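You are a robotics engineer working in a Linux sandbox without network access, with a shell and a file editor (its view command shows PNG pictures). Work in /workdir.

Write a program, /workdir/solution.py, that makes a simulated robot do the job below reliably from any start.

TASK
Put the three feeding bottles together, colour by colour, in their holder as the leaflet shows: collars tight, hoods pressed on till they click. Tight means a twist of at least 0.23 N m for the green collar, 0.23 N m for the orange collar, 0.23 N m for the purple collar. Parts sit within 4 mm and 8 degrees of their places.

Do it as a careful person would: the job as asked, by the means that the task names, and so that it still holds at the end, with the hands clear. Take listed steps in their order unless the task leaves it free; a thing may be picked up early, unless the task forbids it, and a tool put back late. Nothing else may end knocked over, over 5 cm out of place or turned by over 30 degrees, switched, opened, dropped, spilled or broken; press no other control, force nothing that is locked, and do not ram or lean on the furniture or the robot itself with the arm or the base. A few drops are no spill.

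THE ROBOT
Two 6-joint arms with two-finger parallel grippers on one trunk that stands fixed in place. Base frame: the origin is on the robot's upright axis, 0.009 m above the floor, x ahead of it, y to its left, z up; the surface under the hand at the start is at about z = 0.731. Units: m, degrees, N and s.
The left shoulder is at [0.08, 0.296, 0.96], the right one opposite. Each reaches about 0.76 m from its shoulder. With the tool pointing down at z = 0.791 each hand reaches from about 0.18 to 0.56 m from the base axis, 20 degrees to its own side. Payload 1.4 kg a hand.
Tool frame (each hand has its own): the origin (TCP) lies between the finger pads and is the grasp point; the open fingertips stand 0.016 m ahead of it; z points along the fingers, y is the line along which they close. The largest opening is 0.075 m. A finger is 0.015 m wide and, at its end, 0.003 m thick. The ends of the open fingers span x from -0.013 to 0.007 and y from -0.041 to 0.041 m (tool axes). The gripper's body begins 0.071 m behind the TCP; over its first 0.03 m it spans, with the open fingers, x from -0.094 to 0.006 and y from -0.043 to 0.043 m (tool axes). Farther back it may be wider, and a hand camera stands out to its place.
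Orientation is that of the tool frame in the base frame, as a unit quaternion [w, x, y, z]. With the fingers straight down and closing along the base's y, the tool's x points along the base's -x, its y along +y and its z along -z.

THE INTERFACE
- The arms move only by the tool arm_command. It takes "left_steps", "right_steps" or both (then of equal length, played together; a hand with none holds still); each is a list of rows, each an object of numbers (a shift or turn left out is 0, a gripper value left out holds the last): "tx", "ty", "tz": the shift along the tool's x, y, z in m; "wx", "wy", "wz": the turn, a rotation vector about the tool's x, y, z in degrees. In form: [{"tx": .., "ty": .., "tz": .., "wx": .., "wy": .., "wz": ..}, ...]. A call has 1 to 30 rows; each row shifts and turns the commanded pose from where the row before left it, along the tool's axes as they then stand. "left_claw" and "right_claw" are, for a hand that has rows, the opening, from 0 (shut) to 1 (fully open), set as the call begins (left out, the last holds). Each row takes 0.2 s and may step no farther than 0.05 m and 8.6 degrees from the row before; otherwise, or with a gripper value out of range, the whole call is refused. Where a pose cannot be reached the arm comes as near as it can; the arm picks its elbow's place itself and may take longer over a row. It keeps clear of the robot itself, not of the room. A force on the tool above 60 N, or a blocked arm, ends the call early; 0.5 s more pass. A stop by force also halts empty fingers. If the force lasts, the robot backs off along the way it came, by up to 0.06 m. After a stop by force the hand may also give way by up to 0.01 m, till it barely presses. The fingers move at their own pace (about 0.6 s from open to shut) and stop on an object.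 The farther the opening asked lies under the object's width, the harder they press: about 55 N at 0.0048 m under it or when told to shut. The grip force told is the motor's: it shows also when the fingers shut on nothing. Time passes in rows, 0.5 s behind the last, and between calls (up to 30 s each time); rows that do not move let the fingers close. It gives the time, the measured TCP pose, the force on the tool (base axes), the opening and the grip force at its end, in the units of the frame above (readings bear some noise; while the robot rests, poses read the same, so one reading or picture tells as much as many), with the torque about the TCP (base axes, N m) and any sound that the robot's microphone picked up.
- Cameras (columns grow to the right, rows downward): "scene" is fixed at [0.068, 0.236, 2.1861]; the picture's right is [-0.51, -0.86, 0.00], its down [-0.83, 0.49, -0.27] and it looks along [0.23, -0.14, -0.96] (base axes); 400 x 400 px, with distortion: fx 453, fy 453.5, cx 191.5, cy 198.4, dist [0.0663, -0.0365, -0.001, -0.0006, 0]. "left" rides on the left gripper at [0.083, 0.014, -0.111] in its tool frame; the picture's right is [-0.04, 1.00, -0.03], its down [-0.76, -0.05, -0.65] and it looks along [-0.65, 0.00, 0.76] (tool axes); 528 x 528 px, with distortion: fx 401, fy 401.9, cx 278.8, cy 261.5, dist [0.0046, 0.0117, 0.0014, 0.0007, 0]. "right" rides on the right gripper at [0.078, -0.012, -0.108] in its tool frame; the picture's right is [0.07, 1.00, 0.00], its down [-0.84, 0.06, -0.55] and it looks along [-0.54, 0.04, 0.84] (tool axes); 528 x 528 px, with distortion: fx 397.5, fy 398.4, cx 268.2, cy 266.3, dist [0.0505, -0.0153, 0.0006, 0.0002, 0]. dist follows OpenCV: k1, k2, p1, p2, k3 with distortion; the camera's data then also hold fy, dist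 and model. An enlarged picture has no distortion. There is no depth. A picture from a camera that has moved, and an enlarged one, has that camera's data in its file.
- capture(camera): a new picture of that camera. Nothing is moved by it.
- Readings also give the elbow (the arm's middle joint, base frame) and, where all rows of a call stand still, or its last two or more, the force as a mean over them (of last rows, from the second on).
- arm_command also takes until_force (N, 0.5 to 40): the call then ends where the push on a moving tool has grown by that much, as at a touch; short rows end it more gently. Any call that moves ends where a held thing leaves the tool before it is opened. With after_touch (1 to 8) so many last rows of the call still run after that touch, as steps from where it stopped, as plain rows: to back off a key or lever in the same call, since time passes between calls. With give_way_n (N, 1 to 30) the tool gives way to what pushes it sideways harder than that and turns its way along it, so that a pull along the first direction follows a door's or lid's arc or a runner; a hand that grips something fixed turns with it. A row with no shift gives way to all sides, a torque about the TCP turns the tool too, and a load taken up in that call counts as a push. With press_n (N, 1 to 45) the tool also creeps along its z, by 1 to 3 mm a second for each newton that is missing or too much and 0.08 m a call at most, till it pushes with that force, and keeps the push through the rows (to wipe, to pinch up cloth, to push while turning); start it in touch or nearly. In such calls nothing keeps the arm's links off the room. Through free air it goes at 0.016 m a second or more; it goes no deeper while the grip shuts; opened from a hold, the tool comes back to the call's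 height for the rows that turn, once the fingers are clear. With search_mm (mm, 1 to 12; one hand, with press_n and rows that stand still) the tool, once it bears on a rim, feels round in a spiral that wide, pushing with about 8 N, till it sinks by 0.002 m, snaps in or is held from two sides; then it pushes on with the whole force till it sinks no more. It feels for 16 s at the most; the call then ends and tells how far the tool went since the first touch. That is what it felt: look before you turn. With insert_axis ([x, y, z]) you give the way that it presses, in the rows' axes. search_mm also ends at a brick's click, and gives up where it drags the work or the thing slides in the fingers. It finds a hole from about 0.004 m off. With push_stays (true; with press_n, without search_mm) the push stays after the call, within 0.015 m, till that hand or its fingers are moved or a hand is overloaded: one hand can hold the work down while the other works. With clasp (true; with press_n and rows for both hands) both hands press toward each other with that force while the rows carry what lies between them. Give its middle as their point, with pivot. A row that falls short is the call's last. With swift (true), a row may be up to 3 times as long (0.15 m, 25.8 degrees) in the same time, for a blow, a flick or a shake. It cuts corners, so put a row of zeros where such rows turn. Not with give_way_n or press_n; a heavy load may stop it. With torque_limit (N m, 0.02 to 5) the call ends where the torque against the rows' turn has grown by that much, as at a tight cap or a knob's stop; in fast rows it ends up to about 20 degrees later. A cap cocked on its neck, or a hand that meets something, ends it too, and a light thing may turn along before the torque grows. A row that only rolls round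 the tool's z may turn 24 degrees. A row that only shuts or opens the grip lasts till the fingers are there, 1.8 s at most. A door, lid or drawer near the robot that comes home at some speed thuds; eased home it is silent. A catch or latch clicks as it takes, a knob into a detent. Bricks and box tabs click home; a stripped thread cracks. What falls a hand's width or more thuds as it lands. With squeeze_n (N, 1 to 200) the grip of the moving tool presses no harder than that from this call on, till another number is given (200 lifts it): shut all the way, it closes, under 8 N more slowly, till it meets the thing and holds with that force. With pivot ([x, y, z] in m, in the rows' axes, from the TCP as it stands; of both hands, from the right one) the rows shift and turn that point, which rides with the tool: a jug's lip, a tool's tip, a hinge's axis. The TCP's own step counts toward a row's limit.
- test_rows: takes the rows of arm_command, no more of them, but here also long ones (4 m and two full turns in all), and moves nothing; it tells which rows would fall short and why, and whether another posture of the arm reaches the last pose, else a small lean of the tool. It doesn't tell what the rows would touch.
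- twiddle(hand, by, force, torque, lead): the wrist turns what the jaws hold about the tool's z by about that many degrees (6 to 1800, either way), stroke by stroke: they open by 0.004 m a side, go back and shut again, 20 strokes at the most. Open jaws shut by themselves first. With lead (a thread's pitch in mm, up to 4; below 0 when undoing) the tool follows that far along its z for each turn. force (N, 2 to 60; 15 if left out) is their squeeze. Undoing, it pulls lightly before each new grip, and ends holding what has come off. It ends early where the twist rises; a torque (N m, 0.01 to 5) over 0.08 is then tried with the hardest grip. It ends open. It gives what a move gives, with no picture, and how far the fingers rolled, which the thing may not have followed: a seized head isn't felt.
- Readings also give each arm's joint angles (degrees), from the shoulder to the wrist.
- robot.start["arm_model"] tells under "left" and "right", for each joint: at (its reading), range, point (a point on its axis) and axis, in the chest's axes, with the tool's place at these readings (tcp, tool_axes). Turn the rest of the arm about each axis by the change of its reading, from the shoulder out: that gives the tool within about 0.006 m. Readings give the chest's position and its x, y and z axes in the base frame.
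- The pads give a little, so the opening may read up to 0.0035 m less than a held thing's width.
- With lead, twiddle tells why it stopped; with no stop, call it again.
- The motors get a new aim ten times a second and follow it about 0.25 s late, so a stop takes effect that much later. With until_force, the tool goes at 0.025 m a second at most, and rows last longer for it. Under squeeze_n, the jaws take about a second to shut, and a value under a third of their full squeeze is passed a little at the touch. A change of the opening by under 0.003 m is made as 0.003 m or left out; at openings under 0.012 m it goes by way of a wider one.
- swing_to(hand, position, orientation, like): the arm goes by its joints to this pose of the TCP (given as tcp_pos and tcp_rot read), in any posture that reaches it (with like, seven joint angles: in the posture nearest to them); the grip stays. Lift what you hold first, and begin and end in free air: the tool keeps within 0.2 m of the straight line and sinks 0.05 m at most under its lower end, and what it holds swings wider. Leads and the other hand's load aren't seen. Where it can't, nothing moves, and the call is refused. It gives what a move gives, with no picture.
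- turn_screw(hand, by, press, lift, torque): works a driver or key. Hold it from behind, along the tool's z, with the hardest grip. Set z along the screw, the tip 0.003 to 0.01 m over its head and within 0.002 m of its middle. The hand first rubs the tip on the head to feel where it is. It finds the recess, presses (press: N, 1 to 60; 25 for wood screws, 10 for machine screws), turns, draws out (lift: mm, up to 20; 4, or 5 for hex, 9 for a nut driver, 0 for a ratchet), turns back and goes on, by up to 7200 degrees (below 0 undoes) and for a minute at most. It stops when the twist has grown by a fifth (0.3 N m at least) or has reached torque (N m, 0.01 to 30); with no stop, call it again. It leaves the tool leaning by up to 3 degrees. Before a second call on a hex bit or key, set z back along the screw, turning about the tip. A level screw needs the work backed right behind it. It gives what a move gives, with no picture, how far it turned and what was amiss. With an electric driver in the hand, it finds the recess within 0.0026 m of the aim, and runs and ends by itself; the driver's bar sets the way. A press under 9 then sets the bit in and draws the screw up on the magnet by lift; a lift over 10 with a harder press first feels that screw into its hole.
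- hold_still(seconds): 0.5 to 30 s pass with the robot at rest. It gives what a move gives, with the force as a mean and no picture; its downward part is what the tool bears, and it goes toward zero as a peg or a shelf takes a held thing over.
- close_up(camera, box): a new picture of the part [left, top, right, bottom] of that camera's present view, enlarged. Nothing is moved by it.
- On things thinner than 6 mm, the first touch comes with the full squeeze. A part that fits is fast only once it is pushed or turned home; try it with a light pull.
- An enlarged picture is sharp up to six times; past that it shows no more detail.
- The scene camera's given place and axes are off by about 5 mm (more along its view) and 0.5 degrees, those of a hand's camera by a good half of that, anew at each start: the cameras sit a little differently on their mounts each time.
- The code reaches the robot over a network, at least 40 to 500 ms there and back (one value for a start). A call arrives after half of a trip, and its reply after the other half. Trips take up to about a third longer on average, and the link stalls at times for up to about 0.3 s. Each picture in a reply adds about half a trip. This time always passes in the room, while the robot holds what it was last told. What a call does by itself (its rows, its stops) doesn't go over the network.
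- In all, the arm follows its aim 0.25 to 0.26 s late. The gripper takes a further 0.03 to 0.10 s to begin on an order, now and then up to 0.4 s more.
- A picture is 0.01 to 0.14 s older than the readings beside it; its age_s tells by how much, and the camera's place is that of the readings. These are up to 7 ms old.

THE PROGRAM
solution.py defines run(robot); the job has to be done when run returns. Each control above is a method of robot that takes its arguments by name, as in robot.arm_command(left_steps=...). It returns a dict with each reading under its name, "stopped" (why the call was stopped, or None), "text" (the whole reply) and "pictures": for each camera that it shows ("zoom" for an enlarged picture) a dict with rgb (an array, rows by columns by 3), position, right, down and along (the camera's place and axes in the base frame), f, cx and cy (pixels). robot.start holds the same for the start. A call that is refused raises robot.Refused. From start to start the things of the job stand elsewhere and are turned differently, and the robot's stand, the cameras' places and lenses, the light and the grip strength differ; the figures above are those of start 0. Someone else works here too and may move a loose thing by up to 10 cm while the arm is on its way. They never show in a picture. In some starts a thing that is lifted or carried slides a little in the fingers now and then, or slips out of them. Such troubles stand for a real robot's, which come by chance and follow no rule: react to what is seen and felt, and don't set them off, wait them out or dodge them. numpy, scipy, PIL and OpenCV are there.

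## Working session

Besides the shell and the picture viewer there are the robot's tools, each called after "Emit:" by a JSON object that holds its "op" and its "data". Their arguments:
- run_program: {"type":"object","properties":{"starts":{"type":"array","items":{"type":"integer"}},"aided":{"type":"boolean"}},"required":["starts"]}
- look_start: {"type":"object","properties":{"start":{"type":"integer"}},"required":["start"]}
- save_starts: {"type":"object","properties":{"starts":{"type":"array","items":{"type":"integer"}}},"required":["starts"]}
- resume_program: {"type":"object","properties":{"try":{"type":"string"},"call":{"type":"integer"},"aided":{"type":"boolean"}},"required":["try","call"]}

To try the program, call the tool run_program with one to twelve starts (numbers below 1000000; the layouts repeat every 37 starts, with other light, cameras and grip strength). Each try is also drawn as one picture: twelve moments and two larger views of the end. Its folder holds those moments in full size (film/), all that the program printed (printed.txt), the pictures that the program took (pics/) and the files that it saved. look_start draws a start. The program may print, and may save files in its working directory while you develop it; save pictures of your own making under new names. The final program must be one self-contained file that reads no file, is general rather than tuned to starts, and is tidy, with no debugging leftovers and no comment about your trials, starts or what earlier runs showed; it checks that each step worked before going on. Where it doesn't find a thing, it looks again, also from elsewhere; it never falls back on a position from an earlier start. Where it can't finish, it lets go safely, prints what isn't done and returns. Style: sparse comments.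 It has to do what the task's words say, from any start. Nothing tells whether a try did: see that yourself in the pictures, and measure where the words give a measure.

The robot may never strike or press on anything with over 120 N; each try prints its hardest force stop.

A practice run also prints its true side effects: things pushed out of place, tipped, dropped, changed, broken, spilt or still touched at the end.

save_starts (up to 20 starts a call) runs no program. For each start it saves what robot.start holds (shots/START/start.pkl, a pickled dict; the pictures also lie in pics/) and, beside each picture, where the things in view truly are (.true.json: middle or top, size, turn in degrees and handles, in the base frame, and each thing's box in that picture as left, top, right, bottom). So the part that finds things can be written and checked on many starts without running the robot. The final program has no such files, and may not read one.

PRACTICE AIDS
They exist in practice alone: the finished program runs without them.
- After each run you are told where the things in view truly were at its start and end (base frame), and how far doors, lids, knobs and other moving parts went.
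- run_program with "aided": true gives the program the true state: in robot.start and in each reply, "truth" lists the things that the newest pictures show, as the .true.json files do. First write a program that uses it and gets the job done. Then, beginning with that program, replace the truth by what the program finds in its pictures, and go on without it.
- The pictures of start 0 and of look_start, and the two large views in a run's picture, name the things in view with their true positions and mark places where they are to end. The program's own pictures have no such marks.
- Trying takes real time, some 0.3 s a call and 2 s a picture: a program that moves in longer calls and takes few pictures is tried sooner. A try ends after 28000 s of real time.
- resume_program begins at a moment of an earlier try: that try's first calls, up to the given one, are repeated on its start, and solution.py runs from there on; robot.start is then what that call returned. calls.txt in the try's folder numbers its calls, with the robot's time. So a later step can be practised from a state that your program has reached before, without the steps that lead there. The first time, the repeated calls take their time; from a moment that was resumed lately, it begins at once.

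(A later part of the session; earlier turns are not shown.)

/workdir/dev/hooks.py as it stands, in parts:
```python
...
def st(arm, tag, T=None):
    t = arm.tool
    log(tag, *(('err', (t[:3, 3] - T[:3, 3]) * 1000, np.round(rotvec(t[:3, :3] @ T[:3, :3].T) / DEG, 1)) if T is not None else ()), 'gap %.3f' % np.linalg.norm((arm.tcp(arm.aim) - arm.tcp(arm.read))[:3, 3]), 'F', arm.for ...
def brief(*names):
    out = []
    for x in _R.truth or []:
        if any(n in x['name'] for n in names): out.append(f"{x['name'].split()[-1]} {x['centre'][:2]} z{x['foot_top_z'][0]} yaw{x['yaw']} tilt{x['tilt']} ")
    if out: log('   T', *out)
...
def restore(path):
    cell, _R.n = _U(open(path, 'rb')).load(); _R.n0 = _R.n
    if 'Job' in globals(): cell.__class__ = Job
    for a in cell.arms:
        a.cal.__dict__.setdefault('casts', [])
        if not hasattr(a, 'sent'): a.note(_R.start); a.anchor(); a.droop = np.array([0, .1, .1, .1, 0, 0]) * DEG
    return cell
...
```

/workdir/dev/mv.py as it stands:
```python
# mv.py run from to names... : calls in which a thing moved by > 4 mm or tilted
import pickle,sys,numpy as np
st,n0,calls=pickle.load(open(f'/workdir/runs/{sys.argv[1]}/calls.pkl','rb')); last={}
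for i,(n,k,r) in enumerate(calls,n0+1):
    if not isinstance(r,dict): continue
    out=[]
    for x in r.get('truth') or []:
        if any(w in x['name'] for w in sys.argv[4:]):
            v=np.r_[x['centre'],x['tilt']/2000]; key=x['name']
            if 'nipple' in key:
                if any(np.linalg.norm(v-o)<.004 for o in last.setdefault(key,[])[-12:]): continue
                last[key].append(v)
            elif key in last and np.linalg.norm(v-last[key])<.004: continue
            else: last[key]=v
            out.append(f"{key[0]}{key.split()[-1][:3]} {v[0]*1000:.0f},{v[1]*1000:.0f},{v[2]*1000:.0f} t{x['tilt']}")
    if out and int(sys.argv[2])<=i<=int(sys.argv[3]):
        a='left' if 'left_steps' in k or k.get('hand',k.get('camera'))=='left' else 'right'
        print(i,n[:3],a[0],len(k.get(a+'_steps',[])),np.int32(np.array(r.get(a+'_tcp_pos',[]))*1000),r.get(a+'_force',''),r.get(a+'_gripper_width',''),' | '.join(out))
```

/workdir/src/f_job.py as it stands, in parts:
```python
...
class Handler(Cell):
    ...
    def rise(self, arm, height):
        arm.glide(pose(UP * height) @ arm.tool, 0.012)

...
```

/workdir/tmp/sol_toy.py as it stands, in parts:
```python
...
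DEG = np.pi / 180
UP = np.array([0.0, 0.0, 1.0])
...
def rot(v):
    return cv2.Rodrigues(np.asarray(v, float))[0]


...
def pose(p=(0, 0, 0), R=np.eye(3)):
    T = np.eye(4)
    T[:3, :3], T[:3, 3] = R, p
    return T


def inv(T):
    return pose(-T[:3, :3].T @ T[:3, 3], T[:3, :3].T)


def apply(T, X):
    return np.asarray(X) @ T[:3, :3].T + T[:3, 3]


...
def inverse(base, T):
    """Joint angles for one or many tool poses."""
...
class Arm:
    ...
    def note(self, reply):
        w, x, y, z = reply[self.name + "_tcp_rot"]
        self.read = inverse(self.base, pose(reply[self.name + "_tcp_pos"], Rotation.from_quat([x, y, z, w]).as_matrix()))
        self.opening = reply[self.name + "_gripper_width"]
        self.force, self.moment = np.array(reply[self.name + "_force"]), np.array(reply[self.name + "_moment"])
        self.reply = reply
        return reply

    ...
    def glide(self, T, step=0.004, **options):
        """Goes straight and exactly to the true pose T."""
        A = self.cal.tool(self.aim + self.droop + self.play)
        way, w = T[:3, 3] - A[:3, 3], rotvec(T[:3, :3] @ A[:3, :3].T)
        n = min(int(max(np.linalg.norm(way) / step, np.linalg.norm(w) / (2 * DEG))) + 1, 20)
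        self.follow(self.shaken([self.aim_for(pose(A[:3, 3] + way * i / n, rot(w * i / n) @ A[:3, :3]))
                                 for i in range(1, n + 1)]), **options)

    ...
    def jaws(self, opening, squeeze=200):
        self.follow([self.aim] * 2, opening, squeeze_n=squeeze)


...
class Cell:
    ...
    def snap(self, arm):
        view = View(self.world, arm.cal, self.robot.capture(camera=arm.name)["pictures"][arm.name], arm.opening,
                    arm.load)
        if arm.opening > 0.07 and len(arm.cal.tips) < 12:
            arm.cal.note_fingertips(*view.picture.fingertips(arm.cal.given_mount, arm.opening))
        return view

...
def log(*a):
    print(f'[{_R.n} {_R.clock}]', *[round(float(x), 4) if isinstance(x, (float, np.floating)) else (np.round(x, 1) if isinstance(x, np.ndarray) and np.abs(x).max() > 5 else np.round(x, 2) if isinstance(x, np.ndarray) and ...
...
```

```bash
cd /workdir; W=170 ./T 044_start34 812 1170 "view\|settle\|CHECK\|hunt\| T \|misfit\|hook\|recapture\|stoop" | head -70
```

```text
[812 2122.7] >> arm_command stopped in row 4 (left hand): the arm was blocked; the commanded pose is now the measured one [heard: snap, stopped in row 4 (left hand): the 
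[814 2125.0] TROUBLE the left arm was stopped (stopped in row 4 (left hand): the arm was blocked; the commanded pose is now the measured one)
[847 2180.2] held orange hood 0.802 [0.75 0.316 -0.69] [-0.109 0.335 0.051]
[847 2180.2] held soft 0.1872 -0.2212
[847 2180.2] hover left orange hood [0.36 0.071 0.742] 0.04 [-36.6 27.3 124.4 7.3 -5.3 -10.9]
[869 2241.8] examine green closed bottle 0.4277 0.9187 [0.482 0.113 0.749] [0.013 -0.002 1.]
[872 2253.0] examine green closed bottle 0.4648 0.8699 [0.485 0.117 0.75] [0.006 -0.005 1.]
[875 2262.0] examine green closed bottle 0.6499 0.8663 [0.485 0.115 0.749] [0.003 0.003 1.]
[878 2270.2] examine green closed bottle 0.4598 0.891 [0.484 0.116 0.749] [0.006 0.001 1.]
[887 2296.9] examine green closed bottle 0.4333 0.9079 [0.484 0.115 0.75] [0.006 0.007 1.]
[890 2307.7] examine green closed bottle 0.471 0.8726 [0.484 0.116 0.751] [0.003 -0.003 1.]
[893 2316.7] examine green closed bottle 0.6709 0.867 [0.485 0.115 0.749] [-0. 0.004 1.]
[896 2325.4] examine green closed bottle 0.4227 0.8916 [0.484 0.115 0.75] [0.005 0.005 1.]
[899 2334.7] examine green closed bottle 0.4355 0.9079 [0.484 0.115 0.75] [0.004 0.006 1.]
[902 2345.5] examine green closed bottle 0.4621 0.8726 [0.484 0.116 0.751] [0.001 -0.002 1.]
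[905 2354.3] examine green closed bottle 0.6374 0.8698 [0.484 0.116 0.75] [-0.002 0.005 1.]
[908 2362.4] examine green closed bottle 0.4548 0.8916 [0.483 0.116 0.75] [0.003 0.007 1.]
[917 2394.2] examine green closed bottle 0.4387 0.9024 [0.482 0.116 0.75] [0.003 0.006 1.]
[920 2404.7] examine green closed bottle 0.4709 0.8719 [0.482 0.117 0.751] [-0.001 -0. 1.]
[923 2413.6] examine green closed bottle 0.6389 0.8691 [0.483 0.117 0.75] [0. 0.004 1.]
[926 2422.1] examine green closed bottle 0.4538 0.8916 [0.482 0.117 0.75] [0.001 0.004 1.]
[929 2430.8] examine green closed bottle 0.4381 1.0 [0.485 0.114 0.786] [-0.044 0.067 0.997]
[932 2442.0] examine green closed bottle 0.4905 1.0 [0.488 0.118 0.779] [-0.068 0. 0.998]
[935 2451.2] examine green closed bottle 0.6482 0.8663 [0.482 0.117 0.751] [-0.005 0.005 1.]
[938 2459.8] examine green closed bottle 0.4259 0.8835 [0.482 0.117 0.751] [-0.001 0.004 1.]
[941 2469.5] examine green closed bottle 0.4278 0.9079 [0.481 0.116 0.751] [0.001 0.006 1.]
[944 2480.7] examine green closed bottle 0.4468 0.8726 [0.481 0.116 0.751] [-0.006 0.002 1.]
[947 2489.7] examine green closed bottle 0.6487 0.8691 [0.481 0.117 0.751] [-0.003 0.004 1.]
[950 2498.4] examine green closed bottle 0.446 1.0 [0.486 0.114 0.778] [-0.035 0.02 0.999]
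[956 2520.1] examine green closed bottle 0.4216 0.9084 [0.481 0.116 0.751] [-0.001 0.006 1.]
[959 2531.2] examine green closed bottle 0.4497 0.8719 [0.481 0.116 0.751] [-0.005 -0.002 1.]
[962 2540.4] examine green closed bottle 0.6308 0.8698 [0.481 0.116 0.751] [-0.003 0.005 1.]
[965 2549.1] examine green closed bottle 0.4696 0.8889 [0.481 0.115 0.748] [0.006 0.012 1.]
[968 2562.0] examine green closed bottle 0.3586 1.0 [0.626 -0.11 0.794] [0.93 -0.102 -0.354]
[974 2577.6] examine green closed bottle 0.4061 0.9046 [0.481 0.116 0.75] [0.001 -0.001 1.]
[977 2588.5] examine green closed bottle 0.3874 0.8822 [0.481 0.116 0.753] [-0.009 -0.005 1.]
[986 2622.1] examine green closed bottle 0.4399 0.9106 [0.481 0.116 0.751] [0.001 0.008 1.]
[989 2632.7] examine green closed bottle 0.4647 0.8726 [0.481 0.116 0.751] [-0.006 -0.001 1.]
[992 2641.4] examine green closed bottle 0.651 0.8698 [0.481 0.116 0.751] [-0.005 0.005 1.]
[995 2649.8] examine green closed bottle 0.4565 0.8922 [0.481 0.115 0.749] [-0.002 0.011 1.]
[1001 2669.3] examine green closed bottle 0.419 0.9051 [0.481 0.116 0.75] [0.001 -0.001 1.]
[1004 2680.3] examine green closed bottle 0.479 0.8774 [0.481 0.116 0.751] [-0.003 -0.001 1.]
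[1007 2689.5] examine green closed bottle 0.6264 0.867 [0.481 0.116 0.75] [-0.003 0.004 1.]
[1010 2698.2] examine green closed bottle 0.437 0.8943 [0.481 0.115 0.75] [0.001 0.014 1.]
[1019 2734.9] examine green closed bottle 0.0327 0.8923 [0.53 0.12 0.862] [-0.001 0.12 -0.993]
[1027 2762.5] examine green closed bottle 0.5178 1.0 [0.513 0.138 0.821] [0.788 0.574 -0.223]
[1030 2769.6] examine green closed bottle 0.388 1.0 [0.54 0.143 0.843] [0.266 0.808 -0.526]
[1046 2822.6] examine green closed bottle 0.4829 0.9387 [0.51 0.14 0.749] [0.046 -0.034 0.998]
[1049 2831.0] examine green closed bottle 0.444 0.9638 [0.485 0.152 0.762] [-0.026 -0.148 0.989]
[1052 2838.7] examine green closed bottle 0.4084 0.9666 [0.511 0.144 0.762] [-0.096 -0.101 0.99]
[1055 2845.1] examine green closed bottle 0.4767 0.9692 [0.508 0.142 0.763] [-0.075 -0.079 0.994]
[1058 2852.6] examine green closed bottle 0.6533 0.8719 [0.483 0.116 0.75] [-0.003 0.001 1.]
[1061 2861.1] examine green closed bottle 0.5907 0.8691 [0.482 0.115 0.752] [-0.006 -0.007 1.]
[1061 2861.1] examined green closed bottle [0.482 0.116 0.751] [0. 0. 1.] [np.float64(0.26753889591640584), np.float64(0.30904597337652356)] 5.1615
[1066 2878.2] examine orange closed bottle 0.1197 0.9577 [0.511 0.036 0.774] [0.008 -0.021 1.]
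[1078 2922.9] examine orange closed bottle 0.6259 0.7989 [0.433 0.018 0.768] [-0.811 0.585 0.018]
[1081 2933.6] examine orange closed bottle 0.8019 0.8417 [0.433 0.018 0.768] [-0.823 0.568 0.022]
[1081 2933.6] examined orange closed bottle [0.434 0.017 0.766] [-0.817 0.576 0.02] [np.float64(0.427614996143388), np.float64(0.4042667068294654)] 20.1727
[1084 2939.4] examine green hood 0.7861 1.0 [0.482 0.118 0.853] [-0.011 0.005 1.]
[1087 2948.4] examine green hood 0.7597 0.6909 [0.488 0.119 0.846] [-0.052 0.001 0.999]
[1087 2948.4] examined green hood [0.483 0.117 0.851] [0. 0. 1.] [np.float64(0.4684061007956916), np.float64(1.2846605820570016)] 105.1345
[1087 2948.4] stand up orange closed bottle [-0.817 0.576 0.02] left 45 4 44.1289
[1087 2948.4] hover left orange closed bottle [0.355 0.073 0.768] 0.5139 [-38.1 23.1 146. -30.5 2.9 2.4]
[1093 2967.5] take [0.148 -0.051 -0.023] [-7.7 1.4 0.8]
[1100 2990.0] shut 0.0479 gap 0.003 F [-0.7 0.3 0.4] M [0. 0.03 -0.01] open 47.4 59.8
[1102 2994.4] tip up 2.1072 0.9072
[1102 2994.4] hover left orange closed bottle [0.327 -0.006 0.742] 4.0 [-69.7 46.6 90. 58.3 42.9 -75.4]
[1128 3064.1] examine orange closed bottle 0.6307 1.0 [0.327 -0.006 0.746] [-0.011 -0.003 1.]
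[1131 3074.5] examine orange closed bottle 0.675 1.0 [0.327 -0.006 0.744] [0.001 -0.012 1.]
[1131 3074.5] examined orange closed bottle [0.327 -0.006 0.742] [0. 0. 1.] [np.float64(0.3741942040189623), np.float64(0.3435181267344828)] -3.511
```

```bash
cd /workdir; W=200 ./T 044_start34 751 790 "settle\|CHECK\|hunt\| T \|hook\|stoop" | head -30;  W=200 ./T 044_start34 814 847 "settle\|CHECK\|hunt\| T \|hook\|stoop" | head -30; python3 dev/mv.py 044_start34 744 850 holder "orange" | cut -c1-200
```

```text
[751 1963.4] TROUBLE the right arm was stopped (stopped in row 4 (right hand): the arm was blocked; the commanded pose is now the measured one)
[759 1980.7] view gr:0.85!0.5 gc:0.76/0.4 gh:0.83/0.8 or:0.87!0.5 oc:0.89/0.3 pr:0.79!0.4 pc:0.82/0.2 [0.02 -0.07 -0.03 0.05 0.09 -0.12]
[759 1980.7] misfit green hood 0.9822 1.0 [-0.042 -0.815 0.841] [1.17 -0.59 0.]
[762 1985.1] view ph:0.91/0.3 gh:0.95/0.8 or:0.82!0.3 oc:0.89/0.3 pr:0.79!0.2 pc:0.78/0.3 [0.09 0.12 -0. -0.15 0.11 -0.05]
[762 1985.1] misfit orange closed bottle 0.919 0.7358 [-0.081 0.205 -0.908] [-0.391 -0.044 0.]
[765 1988.7] view ph:0.81/0.2 oc:0.88/0.4 pr:0.92!0.2 pc:0.89/0.3 [0.12 0.03 0. -0.05 0.1 -0.]
[765 1988.7] misfit purple closed bottle 0.9689 0.8127 [-0.03 0.246 -0.709] [-0.355 0.02 0.]
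[766 1988.7] held orange hood 0.9494 [1.06 0.1 -1.14] [0.02 1.83 -0.02]
[766 1988.7] held soft -0.0286 0.0303
[766 1988.7] hover right orange hood [0.381 0.029 0.742] 0.0 [45.3 35.8 113.3 1. 1.2 -3.4]
[780 2029.1] plan orange hood 1.5625
[780 2029.1] hover left orange hood [0.381 0.029 0.742] 0.0 [-40.4 33.4 113. 12.2 -0.7 -0.9]
[786 2044.9] view ph:0.72/0.4 or:0.73/0.4 pr:0.86!0.4 pc:0.92/0.2 gr:0.90/0.3 oh:0.80/0.5 [-0. -0.03 0.01 0.01 0.04 -0.01]
[788 2050.2] view ph:0.44!0.4 or:0.82/0.3 pr:0.90/0.4 oh:0.86/0.3 [0.01 -0.04 0.01 0. -0. 0.]
[788 2050.2] take [-0.085 0.127 0.082] [1.3 -2.1 10.5]
[814 2125.0] TROUBLE the left arm was stopped (stopped in row 4 (left hand): the arm was blocked; the commanded pose is now the measured one)
[822 2144.7] recapture orange closed bottle 0.2207 [-3.7 13.6 0.]
[822 2144.7] view oc:0.21!0.7 gr:0.75/0.3 gc:0.13!0.6 gh:0.07!1.0 [-0.28 0.02 0.03 0.07 -0.09 0.01]
[822 2144.7] misfit green hood 0.1859 1.0 [-0.05 2.92 -4.32] [-0.555 -0.64 0.]
[825 2149.0] recapture green hood 0.5512 [-2.51 1.59 0.]
[825 2149.0] view oc:0.11!0.4 gr:0.09!0.4 gc:0.37!0.5 gh:0.28!0.7 [0. 0. 0. 0. 0. 0.]
[825 2149.0] misfit green hood 0.0904 1.0 [-0.37 -0.38 1.32] [-0.018 0.031 0.]
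[828 2154.3] view or:0.86/0.2 oc:0.26!0.8 gr:0.75/0.2 gc:0.10!0.6 gh:0.07!0.8 [-0.23 0.04 0.04 0.09 -0.07 0.01]
[828 2154.3] misfit green hood 0.1322 0.991 [0.07 -4.22 -3.88] [1.01 0.95 -0.]
[831 2157.8] recapture orange closed bottle 0.2656 [1.2 17.2 0.]
[831 2157.8] view or:0.98!0.1 oc:0.23!0.8 gr:0.77/0.2 gc:0.14!0.6 gh:0.10!0.7 [-0.02 0.01 0.02 0.05 -0. -0.]
[831 2157.8] misfit green hood 0.1432 1.0 [-0.5 0.2 -8.4] [0.626 0.525 -0.]
[834 2161.9] recapture green ring 0.3594 [-0. -0. 0.]
[834 2161.9] view or:0.93/0.4 oc:0.22!0.9 pr:0.82!0.4 pc:0.91/0.5 gr:0.36!1.0 [-0.05 0.06 0.05 0.03 0.17 -0.31]
[834 2161.9] misfit orange closed bottle 0.2332 0.8895 [-0.21 3.33 2.85] [-0.597 0.759 0.]
[837 2167.3] view or:0.95/0.4 oc:0.11!0.8 pr:0.95!0.1 pc:0.88/0.6 gr:0.36!0.5 [-0.17 0.09 -0.04 -0.26 -0.12 0.]
[837 2167.3] misfit orange closed bottle 0.1411 0.7973 [0.9 1.9 5.7] [0.037 -0.053 0.]
[840 2173.1] view or:0.97/0.3 oc:0.24!0.9 pr:0.75!0.5 pc:0.88/0.4 gr:0.46!1.0 [-0.38 0.01 0.03 0.04 0.07 -0.25]
[840 2173.1] misfit orange closed bottle 0.2352 0.8802 [0.1 0.8 -5.1] [-0.515 -0.734 0.]
[843 2176.6] recapture green ring 0.3451 [-0. -0. 0.]
[843 2176.6] view or:0.97/0.3 oc:0.23!0.9 pr:0.80!0.6 pc:0.86/0.4 gr:0.35!1.0 [-0.05 0.04 0.03 0.04 -0.01 -0.15]
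[843 2176.6] misfit orange closed bottle 0.2311 0.8986 [0.06 3.79 3.5] [0.326 -0.505 0.]
[846 2180.2] recapture green ring 0.3082 [1.05 1.74 0.]
[846 2180.2] view or:0.91/0.3 pr:0.82!0.6 pc:0.86/0.4 gr:0.31!1.0 [-0.1 0.1 0.02 -0.09 -0.08 -0.21]
[846 2180.2] misfit purple closed bottle 0.8907 0.8886 [-0.089 0.444 0.61] [0.273 -0.286 0.]
[847 2180.2] held orange hood 0.802 [0.75 0.316 -0.69] [-0.109 0.335 0.051]
[847 2180.2] held soft 0.1872 -0.2212
[847 2180.2] hover left orange hood [0.36 0.071 0.742] 0.04 [-36.6 27.3 124.4 7.3 -5.3 -10.9]
748 arm r 4 [479  18 862] [-1.8, -3.0, 33.4] 0.0477 obot 485,43,800 t0
754 arm r 16 [485  25 930] [-1.3, -0.8, -1.3] 0.0477 ohoo 485,43,930 t0
756 arm r 21 [ 249 -426 1022] [1.7, -0.8, 0.5] 0.0477 ohoo 244,-439,1015 t24
770 arm r 21 [367  15 824] [0.0, 0.2, 0.7] 0.0477 ohoo 367,34,827 t2
771 arm r 13 [361  13 792] [0.1, -0.1, -0.7] 0.0477 ohoo 361,33,794 t0
772 arm r 13 [366  18 784] [0.2, -0.3, 1.4] 0.0477 ohoo 365,38,787 t2
775 arm r 9 [365  16 777] [-0.9, -0.2, 0.5] 0.0477 ohoo 364,35,780 t2
776 arm r 7 [362  13 768] [-0.7, -0.4, 1.1] 0.0477 ohoo 361,32,770 t0
777 arm r 4 [360  12 764] [-0.7, -0.3, 2.0] 0.0477 ohoo 360,31,766 t0
793 arm l 14 [361  41 810] [0.5, 0.5, -0.2] 0.0471 ohoo 360,31,808 t0
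795 arm l 18 [481  50 948] [2.8, -2.2, 1.0] 0.0471 ohoo 479,39,945 t2
796 arm l 13 [484  52 926] [0.6, -1.5, 0.1] 0.0471 ohoo 483,43,924 t1
798 arm l 14 [486  52 914] [-0.1, -0.2, -0.1] 0.0471 ohoo 485,44,913 t0
799 arm l 17 [478  57 884] [-0.3, 0.7, -0.5] 0.0471 ohoo 478,49,886 t10
802 arm l 11 [479  55 887] [0.6, 0.6, -1.4] 0.0471 ohoo 479,46,889 t11
803 arm l 20 [480  55 877] [-1.5, 0.6, 2.0] 0.0471 ohoo 480,46,879 t12
804 arm l 20 [485  53 878] [-1.2, 1.2, 0.1] 0.0471 ohoo 484,44,880 t11
805 arm l 20 [486  51 877] [-2.7, 0.4, 0.6] 0.0471 ohoo 485,43,876 t0
816 arm l 16 [485  52 931] [-0.2, 0.8, -1.7] 0.0471 obot 484,45,855 t1 | ocol 484,44,902 t1 | ohoo 485,44,929 t1
819 arm l 25 [ 238  426 1022] [2.0, 1.0, 0.5] 0.0471 bhol 483,46,758 t0 | obot 220,426,944 t16 | ocol 231,433,989 t16 | ohoo 237,437,1015 t16
```

```bash
cd /workdir; cat build.sh; ls tmp/*.py | tr '\n' ' '; echo; grep -n "def restore" -A28 src/*.py dev/*.py | head -60; grep -n "SHAPES" -B1 -A16 src/b_vision.py | sed -n 1,40p | cut -c1-170
```

```text
#!/bin/bash
# ./build.sh final | dev [experiment.py]
cd /workdir
if [ "$1" = final ]; then cat src/*.py | grep -v '#DEV' > solution.py
else cat src/*.py dev/hooks.py $2 > solution.py; fi
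python3 -m py_compile solution.py
cat src/*.py dev/hooks.py > tmp/sol_toy.py
tmp/an_body.py tmp/an_body2.py tmp/an_body3.py tmp/an_settle.py tmp/an_settle2.py tmp/e1.py tmp/e2.py tmp/e3.py tmp/e4.py tmp/e5.py tmp/e6.py tmp/e7.py tmp/ed.py tmp/sol_toy.py tmp/x.py tmp/x_body.py tmp/x_hood.py tmp/x_hood2.py tmp/x_hood3.py tmp/x_hood4.py tmp/x_hood5.py tmp/x_shake.py tmp/x_stuck.py 
dev/hooks.py:63:def restore(path):
dev/hooks.py-64-    cell, _R.n = _U(open(path, 'rb')).load(); _R.n0 = _R.n
dev/hooks.py-65-    if 'Job' in globals(): cell.__class__ = Job
dev/hooks.py-66-    for a in cell.arms:
dev/hooks.py-67-        a.cal.__dict__.setdefault('casts', [])
dev/hooks.py-68-        if not hasattr(a, 'sent'): a.note(_R.start); a.anchor(); a.droop = np.array([0, .1, .1, .1, 0, 0]) * DEG
dev/hooks.py-69-    return cell
dev/hooks.py-70-_run = run
dev/hooks.py-71-def run(robot):
dev/hooks.py-72-    global _R
dev/hooks.py-73-    _R = Rec(robot); t0 = time.process_time()
dev/hooks.py-74-    try: (experiment if 'experiment' in globals() else _run)(_R)
dev/hooks.py-75-    except Exception: log(traceback.format_exc()); print('CRASH')
dev/hooks.py-76-    finally:
dev/hooks.py-77-        log('cpu', time.process_time() - t0)
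dev/hooks.py-78-        pickle.dump(_KEPT, open('kept.pkl', 'wb'))
dev/hooks.py-79-        pickle.dump((robot.start, _R.n0, _R.calls), open('calls.pkl', 'wb'))
75-
76:SHAPES = {
77-    "ring": Shape([(28, 0), (32, 0), (32, 22), (30.5, 22), (25.5, 19), (25.5, 0), (28, 0)], creases=(2, 4)),
78-    "bottle": Shape([(0, 0), (23.2, 0), (25, 1.8), (25, 54), (25, 71.9), (25, 73.7), (19.1, 84.2), (19.1, 100),
79-                     (15.9, 100), (15.9, 85), (0, 85)], painted=(3,), creases=(8,)),
80-    "nipple": Shape([(0, 0), (13, 0), (13, 4), (18.5, 4), (18.5, 6), (12.8, 6), (12.8, 17), (12.2, 21), (10.5, 24.4),
81-                     (7.9, 26.8), (5, 27.8), (5.6, 35), (4.8, 39.8), (0, 41.4)]),
82-    "collar": Shape([(22, 0), (24.2, 0), (24.2, 14.4), (21.5, 14.4), (21.5, 20), (13.3, 20), (13.3, 15), (20, 15),
83-                     (20, 0), (22, 0)], creases=(4, 5, 8)),
84-    "hood": Shape([(0, 0), (24.05, 0), (24.05, 37.7), (23.7, 39.8), (22.8, 41.6), (20.5, 43.1), (10, 44.7), (0, 45.3)]),
85-    CLOSED: Shape([(0, 0), (23.2, 0), (25, 1.8), (25, 54), (25, 71.9), (25, 73.7), (19.1, 84.2), (19.1, 88), (24.2, 88),
86-                   (24.2, 102.4), (21.5, 102.4), (21.5, 108), (13, 108), (13, 113), (12.2, 117), (10.5, 120.4),
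87-                   (7.9, 122.8), (5, 123.8), (5.6, 131), (4.8, 135.8), (0, 137.4)], painted=(3, 7, 8, 9, 10, 11),
88-                  creases=(11,)),
89-}
90-KEYS = {"green": (-1, 0.95, 0.05), "orange": (0.9, -0.45, -0.45), "purple": (0.3, -1.25, 0.95),
91-        "cream": (0.9, 0.4, -1.3)}
92-FINGER = np.array([(0.007, 0, 0.016), (0.007, 0.003, 0.016), (-0.007, 0, 0.016), (-0.007, 0.003, 0.016),
```

```bash
cd /workdir; cat runs/04[04]_*/log.txt | grep " shut 0" | awk '{n=$4*1000; for(i=1;i<=NF;i++) if($i=="open") o=$(i+1); f=$NF; k=(n<30)?"nip":(n<42)?"bot":"col"; d=o-n; b=sprintf("%.1f",int(d*2+(d<0?-0.5:0.5))/2); c[k" "b]++} END{for(x in c) print x,c[x]}' | sort -k1,1 -k2,2n | awk '{printf "%s %s:%s  ", ($1!=p?"\n"$1:""),$2,$3; p=$1}'; echo; ls -t tmp/*.py | head -8; cat tmp/fork_out.txt | cut -c1-200 | tail -12
```

```text
bot -37.5:2   -2.0:3   -1.5:11   -1.0:19   -0.5:3   0.0:4   0.5:7   1.0:2   1.5:2   2.0:1   2.5:1   8.5:2  
col -51.5:2   -48.0:2   -47.0:2   -45.0:2   -6.0:2   -2.5:4   -2.0:41   -1.5:62   -1.0:97   -0.5:152   -0.0:32   0.0:38   0.5:28   1.0:5   3.5:1   4.5:4   5.5:2   9.0:2  
nip -8.0:2   -7.0:2   -6.5:10   -6.0:6   -5.5:14   -5.0:9   -4.0:3   -3.5:2   21.0:2   22.5:4  
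tmp/sol_toy.py
tmp/e7.py
tmp/x_stuck.py
tmp/x_shake.py
tmp/an_settle2.py
tmp/an_settle.py
tmp/x_hood5.py
tmp/e4.py
23 nipple 0 OK 272 hits 0 ['the nipple slipped out of the left hand; looking a']
23 nipple 1 FAILED 1165 hits 0 ['the nipple slipped out of the left hand; looking a', "the nipple can't be stood up; looking again"]
23 nipple 2 OK 211 hits 0 ['the nipple slipped out of the left hand; looking a']
23 nipple 3 FAILED 1546 hits 0 ['the nipple slipped out of the left hand; looking a', "the nipple can't be stood up; looking again"]
23 nipple 4 OK 210 hits 0 ['the nipple slipped out of the left hand; looking a']
23 nipple 5 FAILED 1139 hits 0 ['the nipple slipped out of the left hand; looking a', "the nipple can't be stood up; looking again"]
19 bottle 0 FAILED 72 hits 0 ['the orange bottle slipped out of the left hand; lo', "the left arm can't get there with the orange bottl"]
19 bottle 1 OK 129 hits 0 ['the orange bottle slipped out of the left hand; lo']
19 bottle 2 OK 153 hits 0 ['the orange bottle slipped out of the left hand; lo', "the left arm can't get there with the orange bottl"]
19 bottle 3 OK 131 hits 0 ['the orange bottle slipped out of the left hand; lo']
19 bottle 4 OK 148 hits 0 ['the orange bottle slipped out of the left hand; lo', "the left arm can't get there with the orange bottl"]
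19 bottle 5 OK 135 hits 0 ['the orange bottle slipped out of the left hand; lo']
```

```bash
cd /workdir; cat tmp/x_stuck.py; sed -n 1,62p dev/hooks.py | cut -c1-200; ls runs/044_start31/*.pkl
```

```text
def experiment(robot):
    job = restore('/workdir/runs/040_start0/ck_252_trouble.pkl'); arm = job.right
    calls = pickle.load(open('/workdir/runs/040_start0/calls.pkl', 'rb'))[2]
    D = np.eye(4)
    for row in calls[250][1]['right_steps']:
        v = np.array([row[c] for c in ('tx', 'ty', 'tz', 'wx', 'wy', 'wz')]); D = D @ pose(v[:3], rot(v[3:] * DEG))
    arm.sent = arm.sent @ inv(D); arm.aim = inverse(arm.base, arm.sent); arm.note(robot.start)
    collar = job.stacks[1][-1]
    tell = lambda tag: (st(arm, tag), brief('orange collar', 'orange feed'))
    tell('start'); T = arm.tool
    arm.jaws(job.gape(collar)); tell('open')
    job.snap(arm); robot.close_up(camera='right', box=[170, 170, 410, 410])
    robot.hold_still(seconds=3); tell('held')
    for d in (4, 8, 12):
        arm.glide(pose(-UP * d / 1000) @ T); tell(f'dip {d}')
    job.rise(arm, 0.07); tell('risen')

import pickle, time, io, os, traceback
np.set_printoptions(precision=3, suppress=True, linewidth=220)
_LOG = open('log.txt', 'w'); _R = None
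def log(*a):
    print(f'[{_R.n} {_R.clock}]', *[round(float(x), 4) if isinstance(x, (float, np.floating)) else (np.round(x, 1) if isinstance(x, np.ndarray) and np.abs(x).max() > 5 else np.round(x, 2) if isinstanc
class Rec:
    def __init__(s, robot):
        s.r, s.n, s.clock, s.calls, s.start, s.Refused = robot, 0, 0, [], robot.start, robot.Refused
        s.truth = robot.start.get('truth'); s.n0 = 0
    def __getattr__(s, name):
        def call(**k):
            s.n += 1
            try: r = getattr(s.r, name)(**k)
            except s.Refused as e:
                log('REFUSED', name, e); s.calls.append((name, k, e.args)); raise
            s.clock = r.get('clock', s.clock); s.truth = r.get('truth') or s.truth
            s.calls.append((name, k, {**r, 'pictures': {c: {**p, 'rgb': None} for c, p in r['pictures'].items()}}))
            extra = [l for l in r['text'].split('\n') if l and not l.startswith(('left_', 'right_', 'chest', 'clock', 'taken', 'stops so far')) and 'joints allow' not in l and 'of its own' not in l]
            if (extra or r['stopped']) and (name != 'test_rows' or 'short' in r['text']): log('>>', name, r['stopped'], extra)
            return r
        return call
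def show(view):
    view.n = _R.n
    log('view', ' '.join(f'{t.colour[0]}{t.kind[0]}:{m.quality:.2f}' + (f'/{m.miss:.1f}' if t in view.matches else f'!{m.shown:.1f}') for t, m in view.fits.items()), view.play.x / DEG)
def st(arm, tag, T=None):
    t = arm.tool
    log(tag, *(('err', (t[:3, 3] - T[:3, 3]) * 1000, np.round(rotvec(t[:3, :3] @ T[:3, :3].T) / DEG, 1)) if T is not None else ()), 'gap %.3f' % np.linalg.norm((arm.tcp(arm.aim) - arm.tcp(arm.read))[:
def brief(*names):
    out = []
    for x in _R.truth or []:
        if any(n in x['name'] for n in names): out.append(f"{x['name'].split()[-1]} {x['centre'][:2]} z{x['foot_top_z'][0]} yaw{x['yaw']} tilt{x['tilt']} ")
    if out: log('   T', *out)
_KEPT = []
def keep(cell, arm, thing, T):
    _KEPT.append((_R.n, thing.kind, thing.colour, T, arm.cal.mount, cell.world.scale, np.median(arm.cal.casts[:12], 0), arm.tool)); brief(thing.kind if thing.kind == 'nipple' else thing.colour + (' fe
def truths():
    out = []
    for x in _R.truth or []:
        n = x['name'].split(); c = np.array(x['centre'])
        if n[-1] == 'holder':
            a = np.radians(x['yaw']); out += [('ring', col, c + k * .078 * x['size'][0] / .232 * np.array([np.cos(a), np.sin(a), 0]), x) for k, col in zip((-1, 0, 1), COLOURS)]
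        else: out.append((n[-1], n[0].replace('silicone', 'cream'), c, x))
    return out
def report(cell):
    w = cell.world; log('scale*232', w.scale * 232, [x['size'][0] for k, c, p, x in truths() if k == 'ring'][:1], 'tray z', w.height(TRAY), 'views', len(w.views), [len(v.matches) for v in w.views])
    for a in cell.arms:
        x = a.cal.error.x; log(a.name, 'off', x[:6] / DEG, 'base', x[6:9] * 1000, x[9:12] / DEG, 'sag', x[12:14] / DEG, 'mount', x[14:17] * 1000, x[17:] / DEG, 'tips', len(a.cal.tips), a.cal.error.pri
    for t in w.things:
        ms = [v.matches[t] for v in w.views if t in v.matches]
        log(t, t.middle, len(ms), np.median([m.quality for m in ms] or [0]), np.median([m.miss for m in ms] or [0]))
class _P(pickle.Pickler):
    def persistent_id(s, o):
        if o is _R: return 'robot'
        if isinstance(o, type) and globals().get(o.__name__) is o and o.__module__ == __name__: return 'class ' + o.__name__
        if isinstance(o, Shape): return 'shape ' + [k for k, v in SHAPES.items() if v is o][0]
class _U(pickle.Unpickler):
    def persistent_load(s, i):
        return _R if i == 'robot' else globals()[i[6:]] if i[0] == 'c' else SHAPES[i[6:]]
def checkpoint(cell, tag):
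    for v in cell.world.views[:-1]: v.picture.img = v.picture.free = None; v.picture.slopes = {}
    _P(open(f'ck_{_R.n}_{tag}.pkl', 'wb')).dump((cell, _R.n)); log('CHECKPOINT', tag)
runs/044_start31/calls.pkl
runs/044_start31/ck_189_trouble.pkl
runs/044_start31/ck_264_trouble.pkl
runs/044_start31/ck_333_trouble.pkl
runs/044_start31/ck_409_trouble.pkl
runs/044_start31/ck_501_trouble.pkl
runs/044_start31/ck_577_trouble.pkl
runs/044_start31/ck_63_survey.pkl
runs/044_start31/ck_98_trouble.pkl
runs/044_start31/kept.pkl
```

```bash
cd /workdir; cat >> dev/hooks.py <<'E'
def rewind(arm, run, ck, call):
    calls = pickle.load(open(f'/workdir/runs/{run}/calls.pkl', 'rb'))[2]
    D = np.eye(4)
    for n, k, r in calls[call:ck]:
        for row in k.get(arm.name + '_steps', []) * (n == 'arm_command'):
            v = np.array([row[c] for c in ('tx', 'ty', 'tz', 'wx', 'wy', 'wz')]); D = D @ pose(v[:3], rot(v[3:] * DEG))
    arm.sent = arm.sent @ inv(D); arm.aim = inverse(arm.base, arm.sent); arm.note(_R.start)
E
cat > tmp/x_cling.py <<'E'
def experiment(robot):
    job = restore('/workdir/runs/044_start31/ck_98_trouble.pkl'); arm = job.left
    rewind(arm, '044_start31', 98, 93)
    def tell(tag):
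        c = [x['centre'] for x in _R.truth if x['name'] == 'green feeding bottle']
        st(arm, f"{tag} y={apply(inv(arm.tool), np.array(c[0]))[1] * 1000:.1f}"); brief('green feed', 'holder')
    job.snap(arm); tell('start'); T = arm.tool
    arm.jaws(0.042); tell('open a bit')
    arm.jaws(0.06); tell('open')
    for d in (4, 7, 10, 13):
        arm.glide(pose(-UP * d / 1000) @ T); tell(f'dip {d}')
    job.rise(arm, 0.02); tell('risen')
E
./build.sh dev tmp/x_cling.py
```

```text
(no output)
```

Emit:
{"op": "resume_program", "data": {"try": "044_start31", "call": 93, "aided": true}}

```text
start 31: the program ran to its end; ended at 192 s after 8 calls; force stops 0; side effects: the hand isn't clear of feed bottle green; picture: runs/045_start31/film.png
truly, at the start (base frame, m): bottle holder middle [0.55, -0.095, 0.753], turned -104.0 degrees; green feeding bottle middle [0.688, 0.238, 0.79], turned 2.0 degrees; silicone nipple middle [0.524, 0.315, 0.762], turned 85.0 degrees; orange feeding bottle middle [0.628, 0.199, 0.79], turned -155.0 degrees; silicone nipple middle [0.488, 0.244, 0.762], turned 23.0 degrees; purple feeding bottle middle [0.646, 0.111, 0.79], turned 143.0 degrees; silicone nipple middle [0.478, 0.125, 0.762], turned -134.0 degrees; green collar middle [0.335, -0.413, 0.752], turned 48.0 degrees; green hood middle [0.441, -0.424, 0.764], turned 178.0 degrees; orange collar middle [0.383, -0.305, 0.752], turned -146.0 degrees; orange hood middle [0.496, -0.35, 0.764], turned -10.0 degrees; purple collar middle [0.371, -0.239, 0.752], turned 84.0 degrees; purple hood middle [0.519, -0.267, 0.764], turned -162.0 degrees; collar tray middle [0.424, -0.347, 0.745], turned -105.0 degrees
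truly, at the end (base frame, m): bottle holder middle [0.552, -0.09, 0.753], turned -105.0 degrees; green feeding bottle middle [0.571, -0.018, 0.794], turned -39.0 degrees; silicone nipple middle [0.524, 0.315, 0.762], turned 85.0 degrees; orange feeding bottle middle [0.628, 0.199, 0.79], turned -155.0 degrees; purple feeding bottle middle [0.646, 0.111, 0.79], turned 143.0 degrees; silicone nipple middle [0.478, 0.125, 0.762], turned -134.0 degrees; green collar middle [0.335, -0.413, 0.752], turned 48.0 degrees; green hood middle [0.441, -0.424, 0.764], turned 178.0 degrees; orange collar middle [0.383, -0.305, 0.752], turned -146.0 degrees; orange hood middle [0.496, -0.35, 0.764], turned -10.0 degrees; purple collar middle [0.371, -0.239, 0.752], turned 84.0 degrees; purple hood middle [0.519, -0.267, 0.764], turned -162.0 degrees; bottle tray middle [0.585, 0.205, 0.745], turned -105.0 degrees; bottle set leaflet middle [0.811, -0.173, 0.871], turned -98.0 degrees; collar tray middle [0.424, -0.347, 0.745], turned -105.0 degrees
```

```bash
cd /workdir; ./L 045_start31 | cut -c1-150
```

```text
[99 0] start y=9.0 gap 0.005 F [-1.2 0.9 -0.5] M [0.02 -0.01 -0.02] open 35.7 30.6
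[99 0] T holder [0.55, -0.095] z0.738 yaw-104.0 tilt0 bottle [0.568, -0.022] z0.747 yaw-35.0 tilt0 
[100 176.0] open a bit y=11.4 gap 0.005 F [-0.4 0.5 -1.] M [0.01 -0.02 0.] open 41.5 0.0
[100 176.0] T holder [0.55, -0.093] z0.738 yaw-104.0 tilt0 bottle [0.568, -0.021] z0.746 yaw-36.0 tilt1 
[101 177.3] open y=19.7 gap 0.006 F [-0.9 -0.3 -0.7] M [-0.09 0.02 -0.02] open 59.5 0.1
[101 177.3] T holder [0.552, -0.09] z0.738 yaw-105.0 tilt0 bottle [0.571, -0.017] z0.747 yaw-36.0 tilt0 
[102 180.1] dip 4 y=19.9 gap 0.005 F [-0.1 -0.6 0.5] M [-0.07 0.02 0.] open 59.5 0.0
[102 180.1] T holder [0.552, -0.09] z0.738 yaw-105.0 tilt0 bottle [0.571, -0.017] z0.746 yaw-37.0 tilt0 
[103 183.0] dip 7 y=19.4 gap 0.004 F [-1.2 -0.5 0.6] M [0. 0.03 0.] open 59.5 0.0
[103 183.0] T holder [0.552, -0.09] z0.738 yaw-105.0 tilt0 bottle [0.571, -0.017] z0.746 yaw-38.0 tilt0 
[104 185.8] dip 10 y=15.4 gap 0.005 F [-0.1 -1. 0.9] M [0.04 0.01 0.02] open 59.5 0.1
[104 185.8] T holder [0.552, -0.09] z0.738 yaw-105.0 tilt0 bottle [0.572, -0.017] z0.746 yaw-39.0 tilt0 
[105 188.7] dip 13 y=15.6 gap 0.004 F [-0.2 0.4 -1.4] M [-0.01 0.01 -0.02] open 59.5 0.1
[105 188.7] T holder [0.552, -0.09] z0.738 yaw-105.0 tilt0 bottle [0.571, -0.018] z0.746 yaw-39.0 tilt0 
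[106 191.7] risen y=15.7 gap 0.013 F [0.5 -0.6 -0.6] M [-0.03 0.01 -0.03] open 59.5 0.1
[106 191.7] T holder [0.552, -0.09] z0.738 yaw-105.0 tilt0 bottle [0.571, -0.018] z0.746 yaw-39.0 tilt0 
[106 191.7] cpu 0.1263
```

```bash
cd /workdir; cat > tmp/an_take.py <<'E'
import re,glob,collections,numpy as np
Q=collections.defaultdict(list)
for f in sorted(glob.glob('runs/04[04]_*/log.txt')):
    for l in open(f):
        w=l.split()
        if len(w)<3: continue
        if w[2]=='hover': key='cn' if w[4]=='nipple' else w[4][0]+w[5][0]; kind='nipple' if w[4]=='nipple' else w[5]
        if w[2]=='view': v=l
        if w[2]=='take':
            q=[(float(a),b,float(c)) for a,b,c in re.findall(key+r':(-?[\d.]+)([/!])([\d.]+)',v)]
            best=max(q) if q else (-1,'',0)
            Q[kind].append(best[0])
            if best[0]<0.6 or best[1]!='/': print(f[5:-8],w[0],kind,best)
for k,v in Q.items(): print(k,len(v),np.percentile(v,[5,25,50]))
E
python3 tmp/an_take.py; sed -n 100,321p src/b_vision.py | grep -n "def fit" -A62 | cut -c1-150
```

```text
040_start19 [484 nipple (0.16, '!', 1.0)
044_start17 [890 hood (0.58, '/', 0.4)
044_start25 [226 bottle (0.17, '!', 0.4)
044_start28 [288 nipple (0.07, '!', 0.8)
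044_start28 [401 nipple (0.0, '!', 0.0)
044_start3 [686 hood (0.7, '!', 1.0)
044_start34 [275 collar (0.11, '!', 1.0)
044_start34 [1093 closed (0.5, '!', 0.8)
044_start35 [308 collar (0.0, '!', 1.0)
044_start35 [803 hood (0.56, '/', 0.5)
bottle 55 [0.831 0.885 0.9  ]
nipple 52 [0.435 0.77  0.855]
collar 51 [0.615 0.74  0.8  ]
closed 38 [0.6585 0.75   0.805 ]
hood 37 [0.604 0.69  0.73 ]
180:    def fit(self, shape, colour, T, others=(), lean=0.01, reaches=(6, 4, 2.5, 2)):
181-        """A match by the edges of the colour or, before a ground of like colour, by plain edges."""
182-        best = Match(T, quality=-1)
183-        for key in dict.fromkeys((colour, None)):
184-            match = self.trace(shape, key, T, others, lean, reaches)
185-            match.quality *= self.coloured(shape, colour, match.T, others) if colour else 1
186-            best = max(best, match, key=lambda m: m.quality)
187-            if best.quality > 0.75:
188-                break
189-        return best
190-
191-    def find(self, shape, colour, T, reach, others=(), lean=0.01):
192-        """The best match within reach pixels of a pose."""
193-        guesses = [T] + [G for key in dict.fromkeys((colour, None))
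194-                         for _, G in self.peaks(shape, key, T, min(int(reach / 2), 78), others, 2)]
195-        return max((self.fit(shape, colour, G, others, lean) for G in guesses),
196-                   key=lambda m: m.quality * min(1, m.shown / 0.4))
197-
198-    def fingertips(self, mount, opening):
199-        """The shift of the camera on its mount that the two fingertips show, and how surely."""
200-        dark = np.log(cv2.GaussianBlur(self.img, (0, 0), 0.7).max(2) + 15)
201-        rays, sure, half = [], [], opening / 2 + FINGERTIP[1]
202-        for side in (1, -1):
203-            corners = np.array([(0, 0, 0), (0, -1.2, 0), (0, 1.2, 0), (0, 4, -14), (-12, 3, -14), (-12, -1.2, 0)])
204-            px = self.project(apply(inv(mount), (FINGERTIP + [0, opening / 2, 0] + corners / 1000) * [1, side, 1]))
205-            hull = cv2.convexHull(np.int32((px - px[0] + [14.5, 9.5]) * 8))
206-            mask = cv2.resize(cv2.fillConvexPoly(np.ones((192, 232), np.float32), hull, 0), (29, 24),
207-                              interpolation=cv2.INTER_AREA)
208-            patch = cv2.getRectSubPix(dark, (89, 84), (px[0, 0], px[0, 1] + 2.5))
209-            S = cv2.matchTemplate(patch, cv2.GaussianBlur(mask, (0, 0), 1), cv2.TM_CCOEFF_NORMED)
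210-            _, score, _, where = cv2.minMaxLoc(cv2.resize(S, None, fx=5, fy=5, interpolation=cv2.INTER_CUBIC))
211-            rays.append(mount[:3, :3] @ self.rays(px[:1] - 30 + (np.array(where) - 2) / 5)[0])
212-            sure.append(score)
213-        far = np.linalg.lstsq(np.c_[rays[0], -rays[1]], [0, 2 * half, 0], rcond=None)[0]
214-        return FINGERTIP * [1, 0, 1] - mount[:3, 3] - far @ rays / 2, min(sure)
215-
216-
217-def normal_equations(J, r, w):
218-    """Of a weighted edge fit, allowing for a blur that swells or shrinks the whole outline a little."""
219-    mean, total = w @ J, w.sum() + 1 / 0.25 ** 2
220-    return J.T @ (J * w[:, None]) - np.outer(mean, mean) / total, J.T @ (w * r) - mean * (w @ r) / total
221-
222-
```

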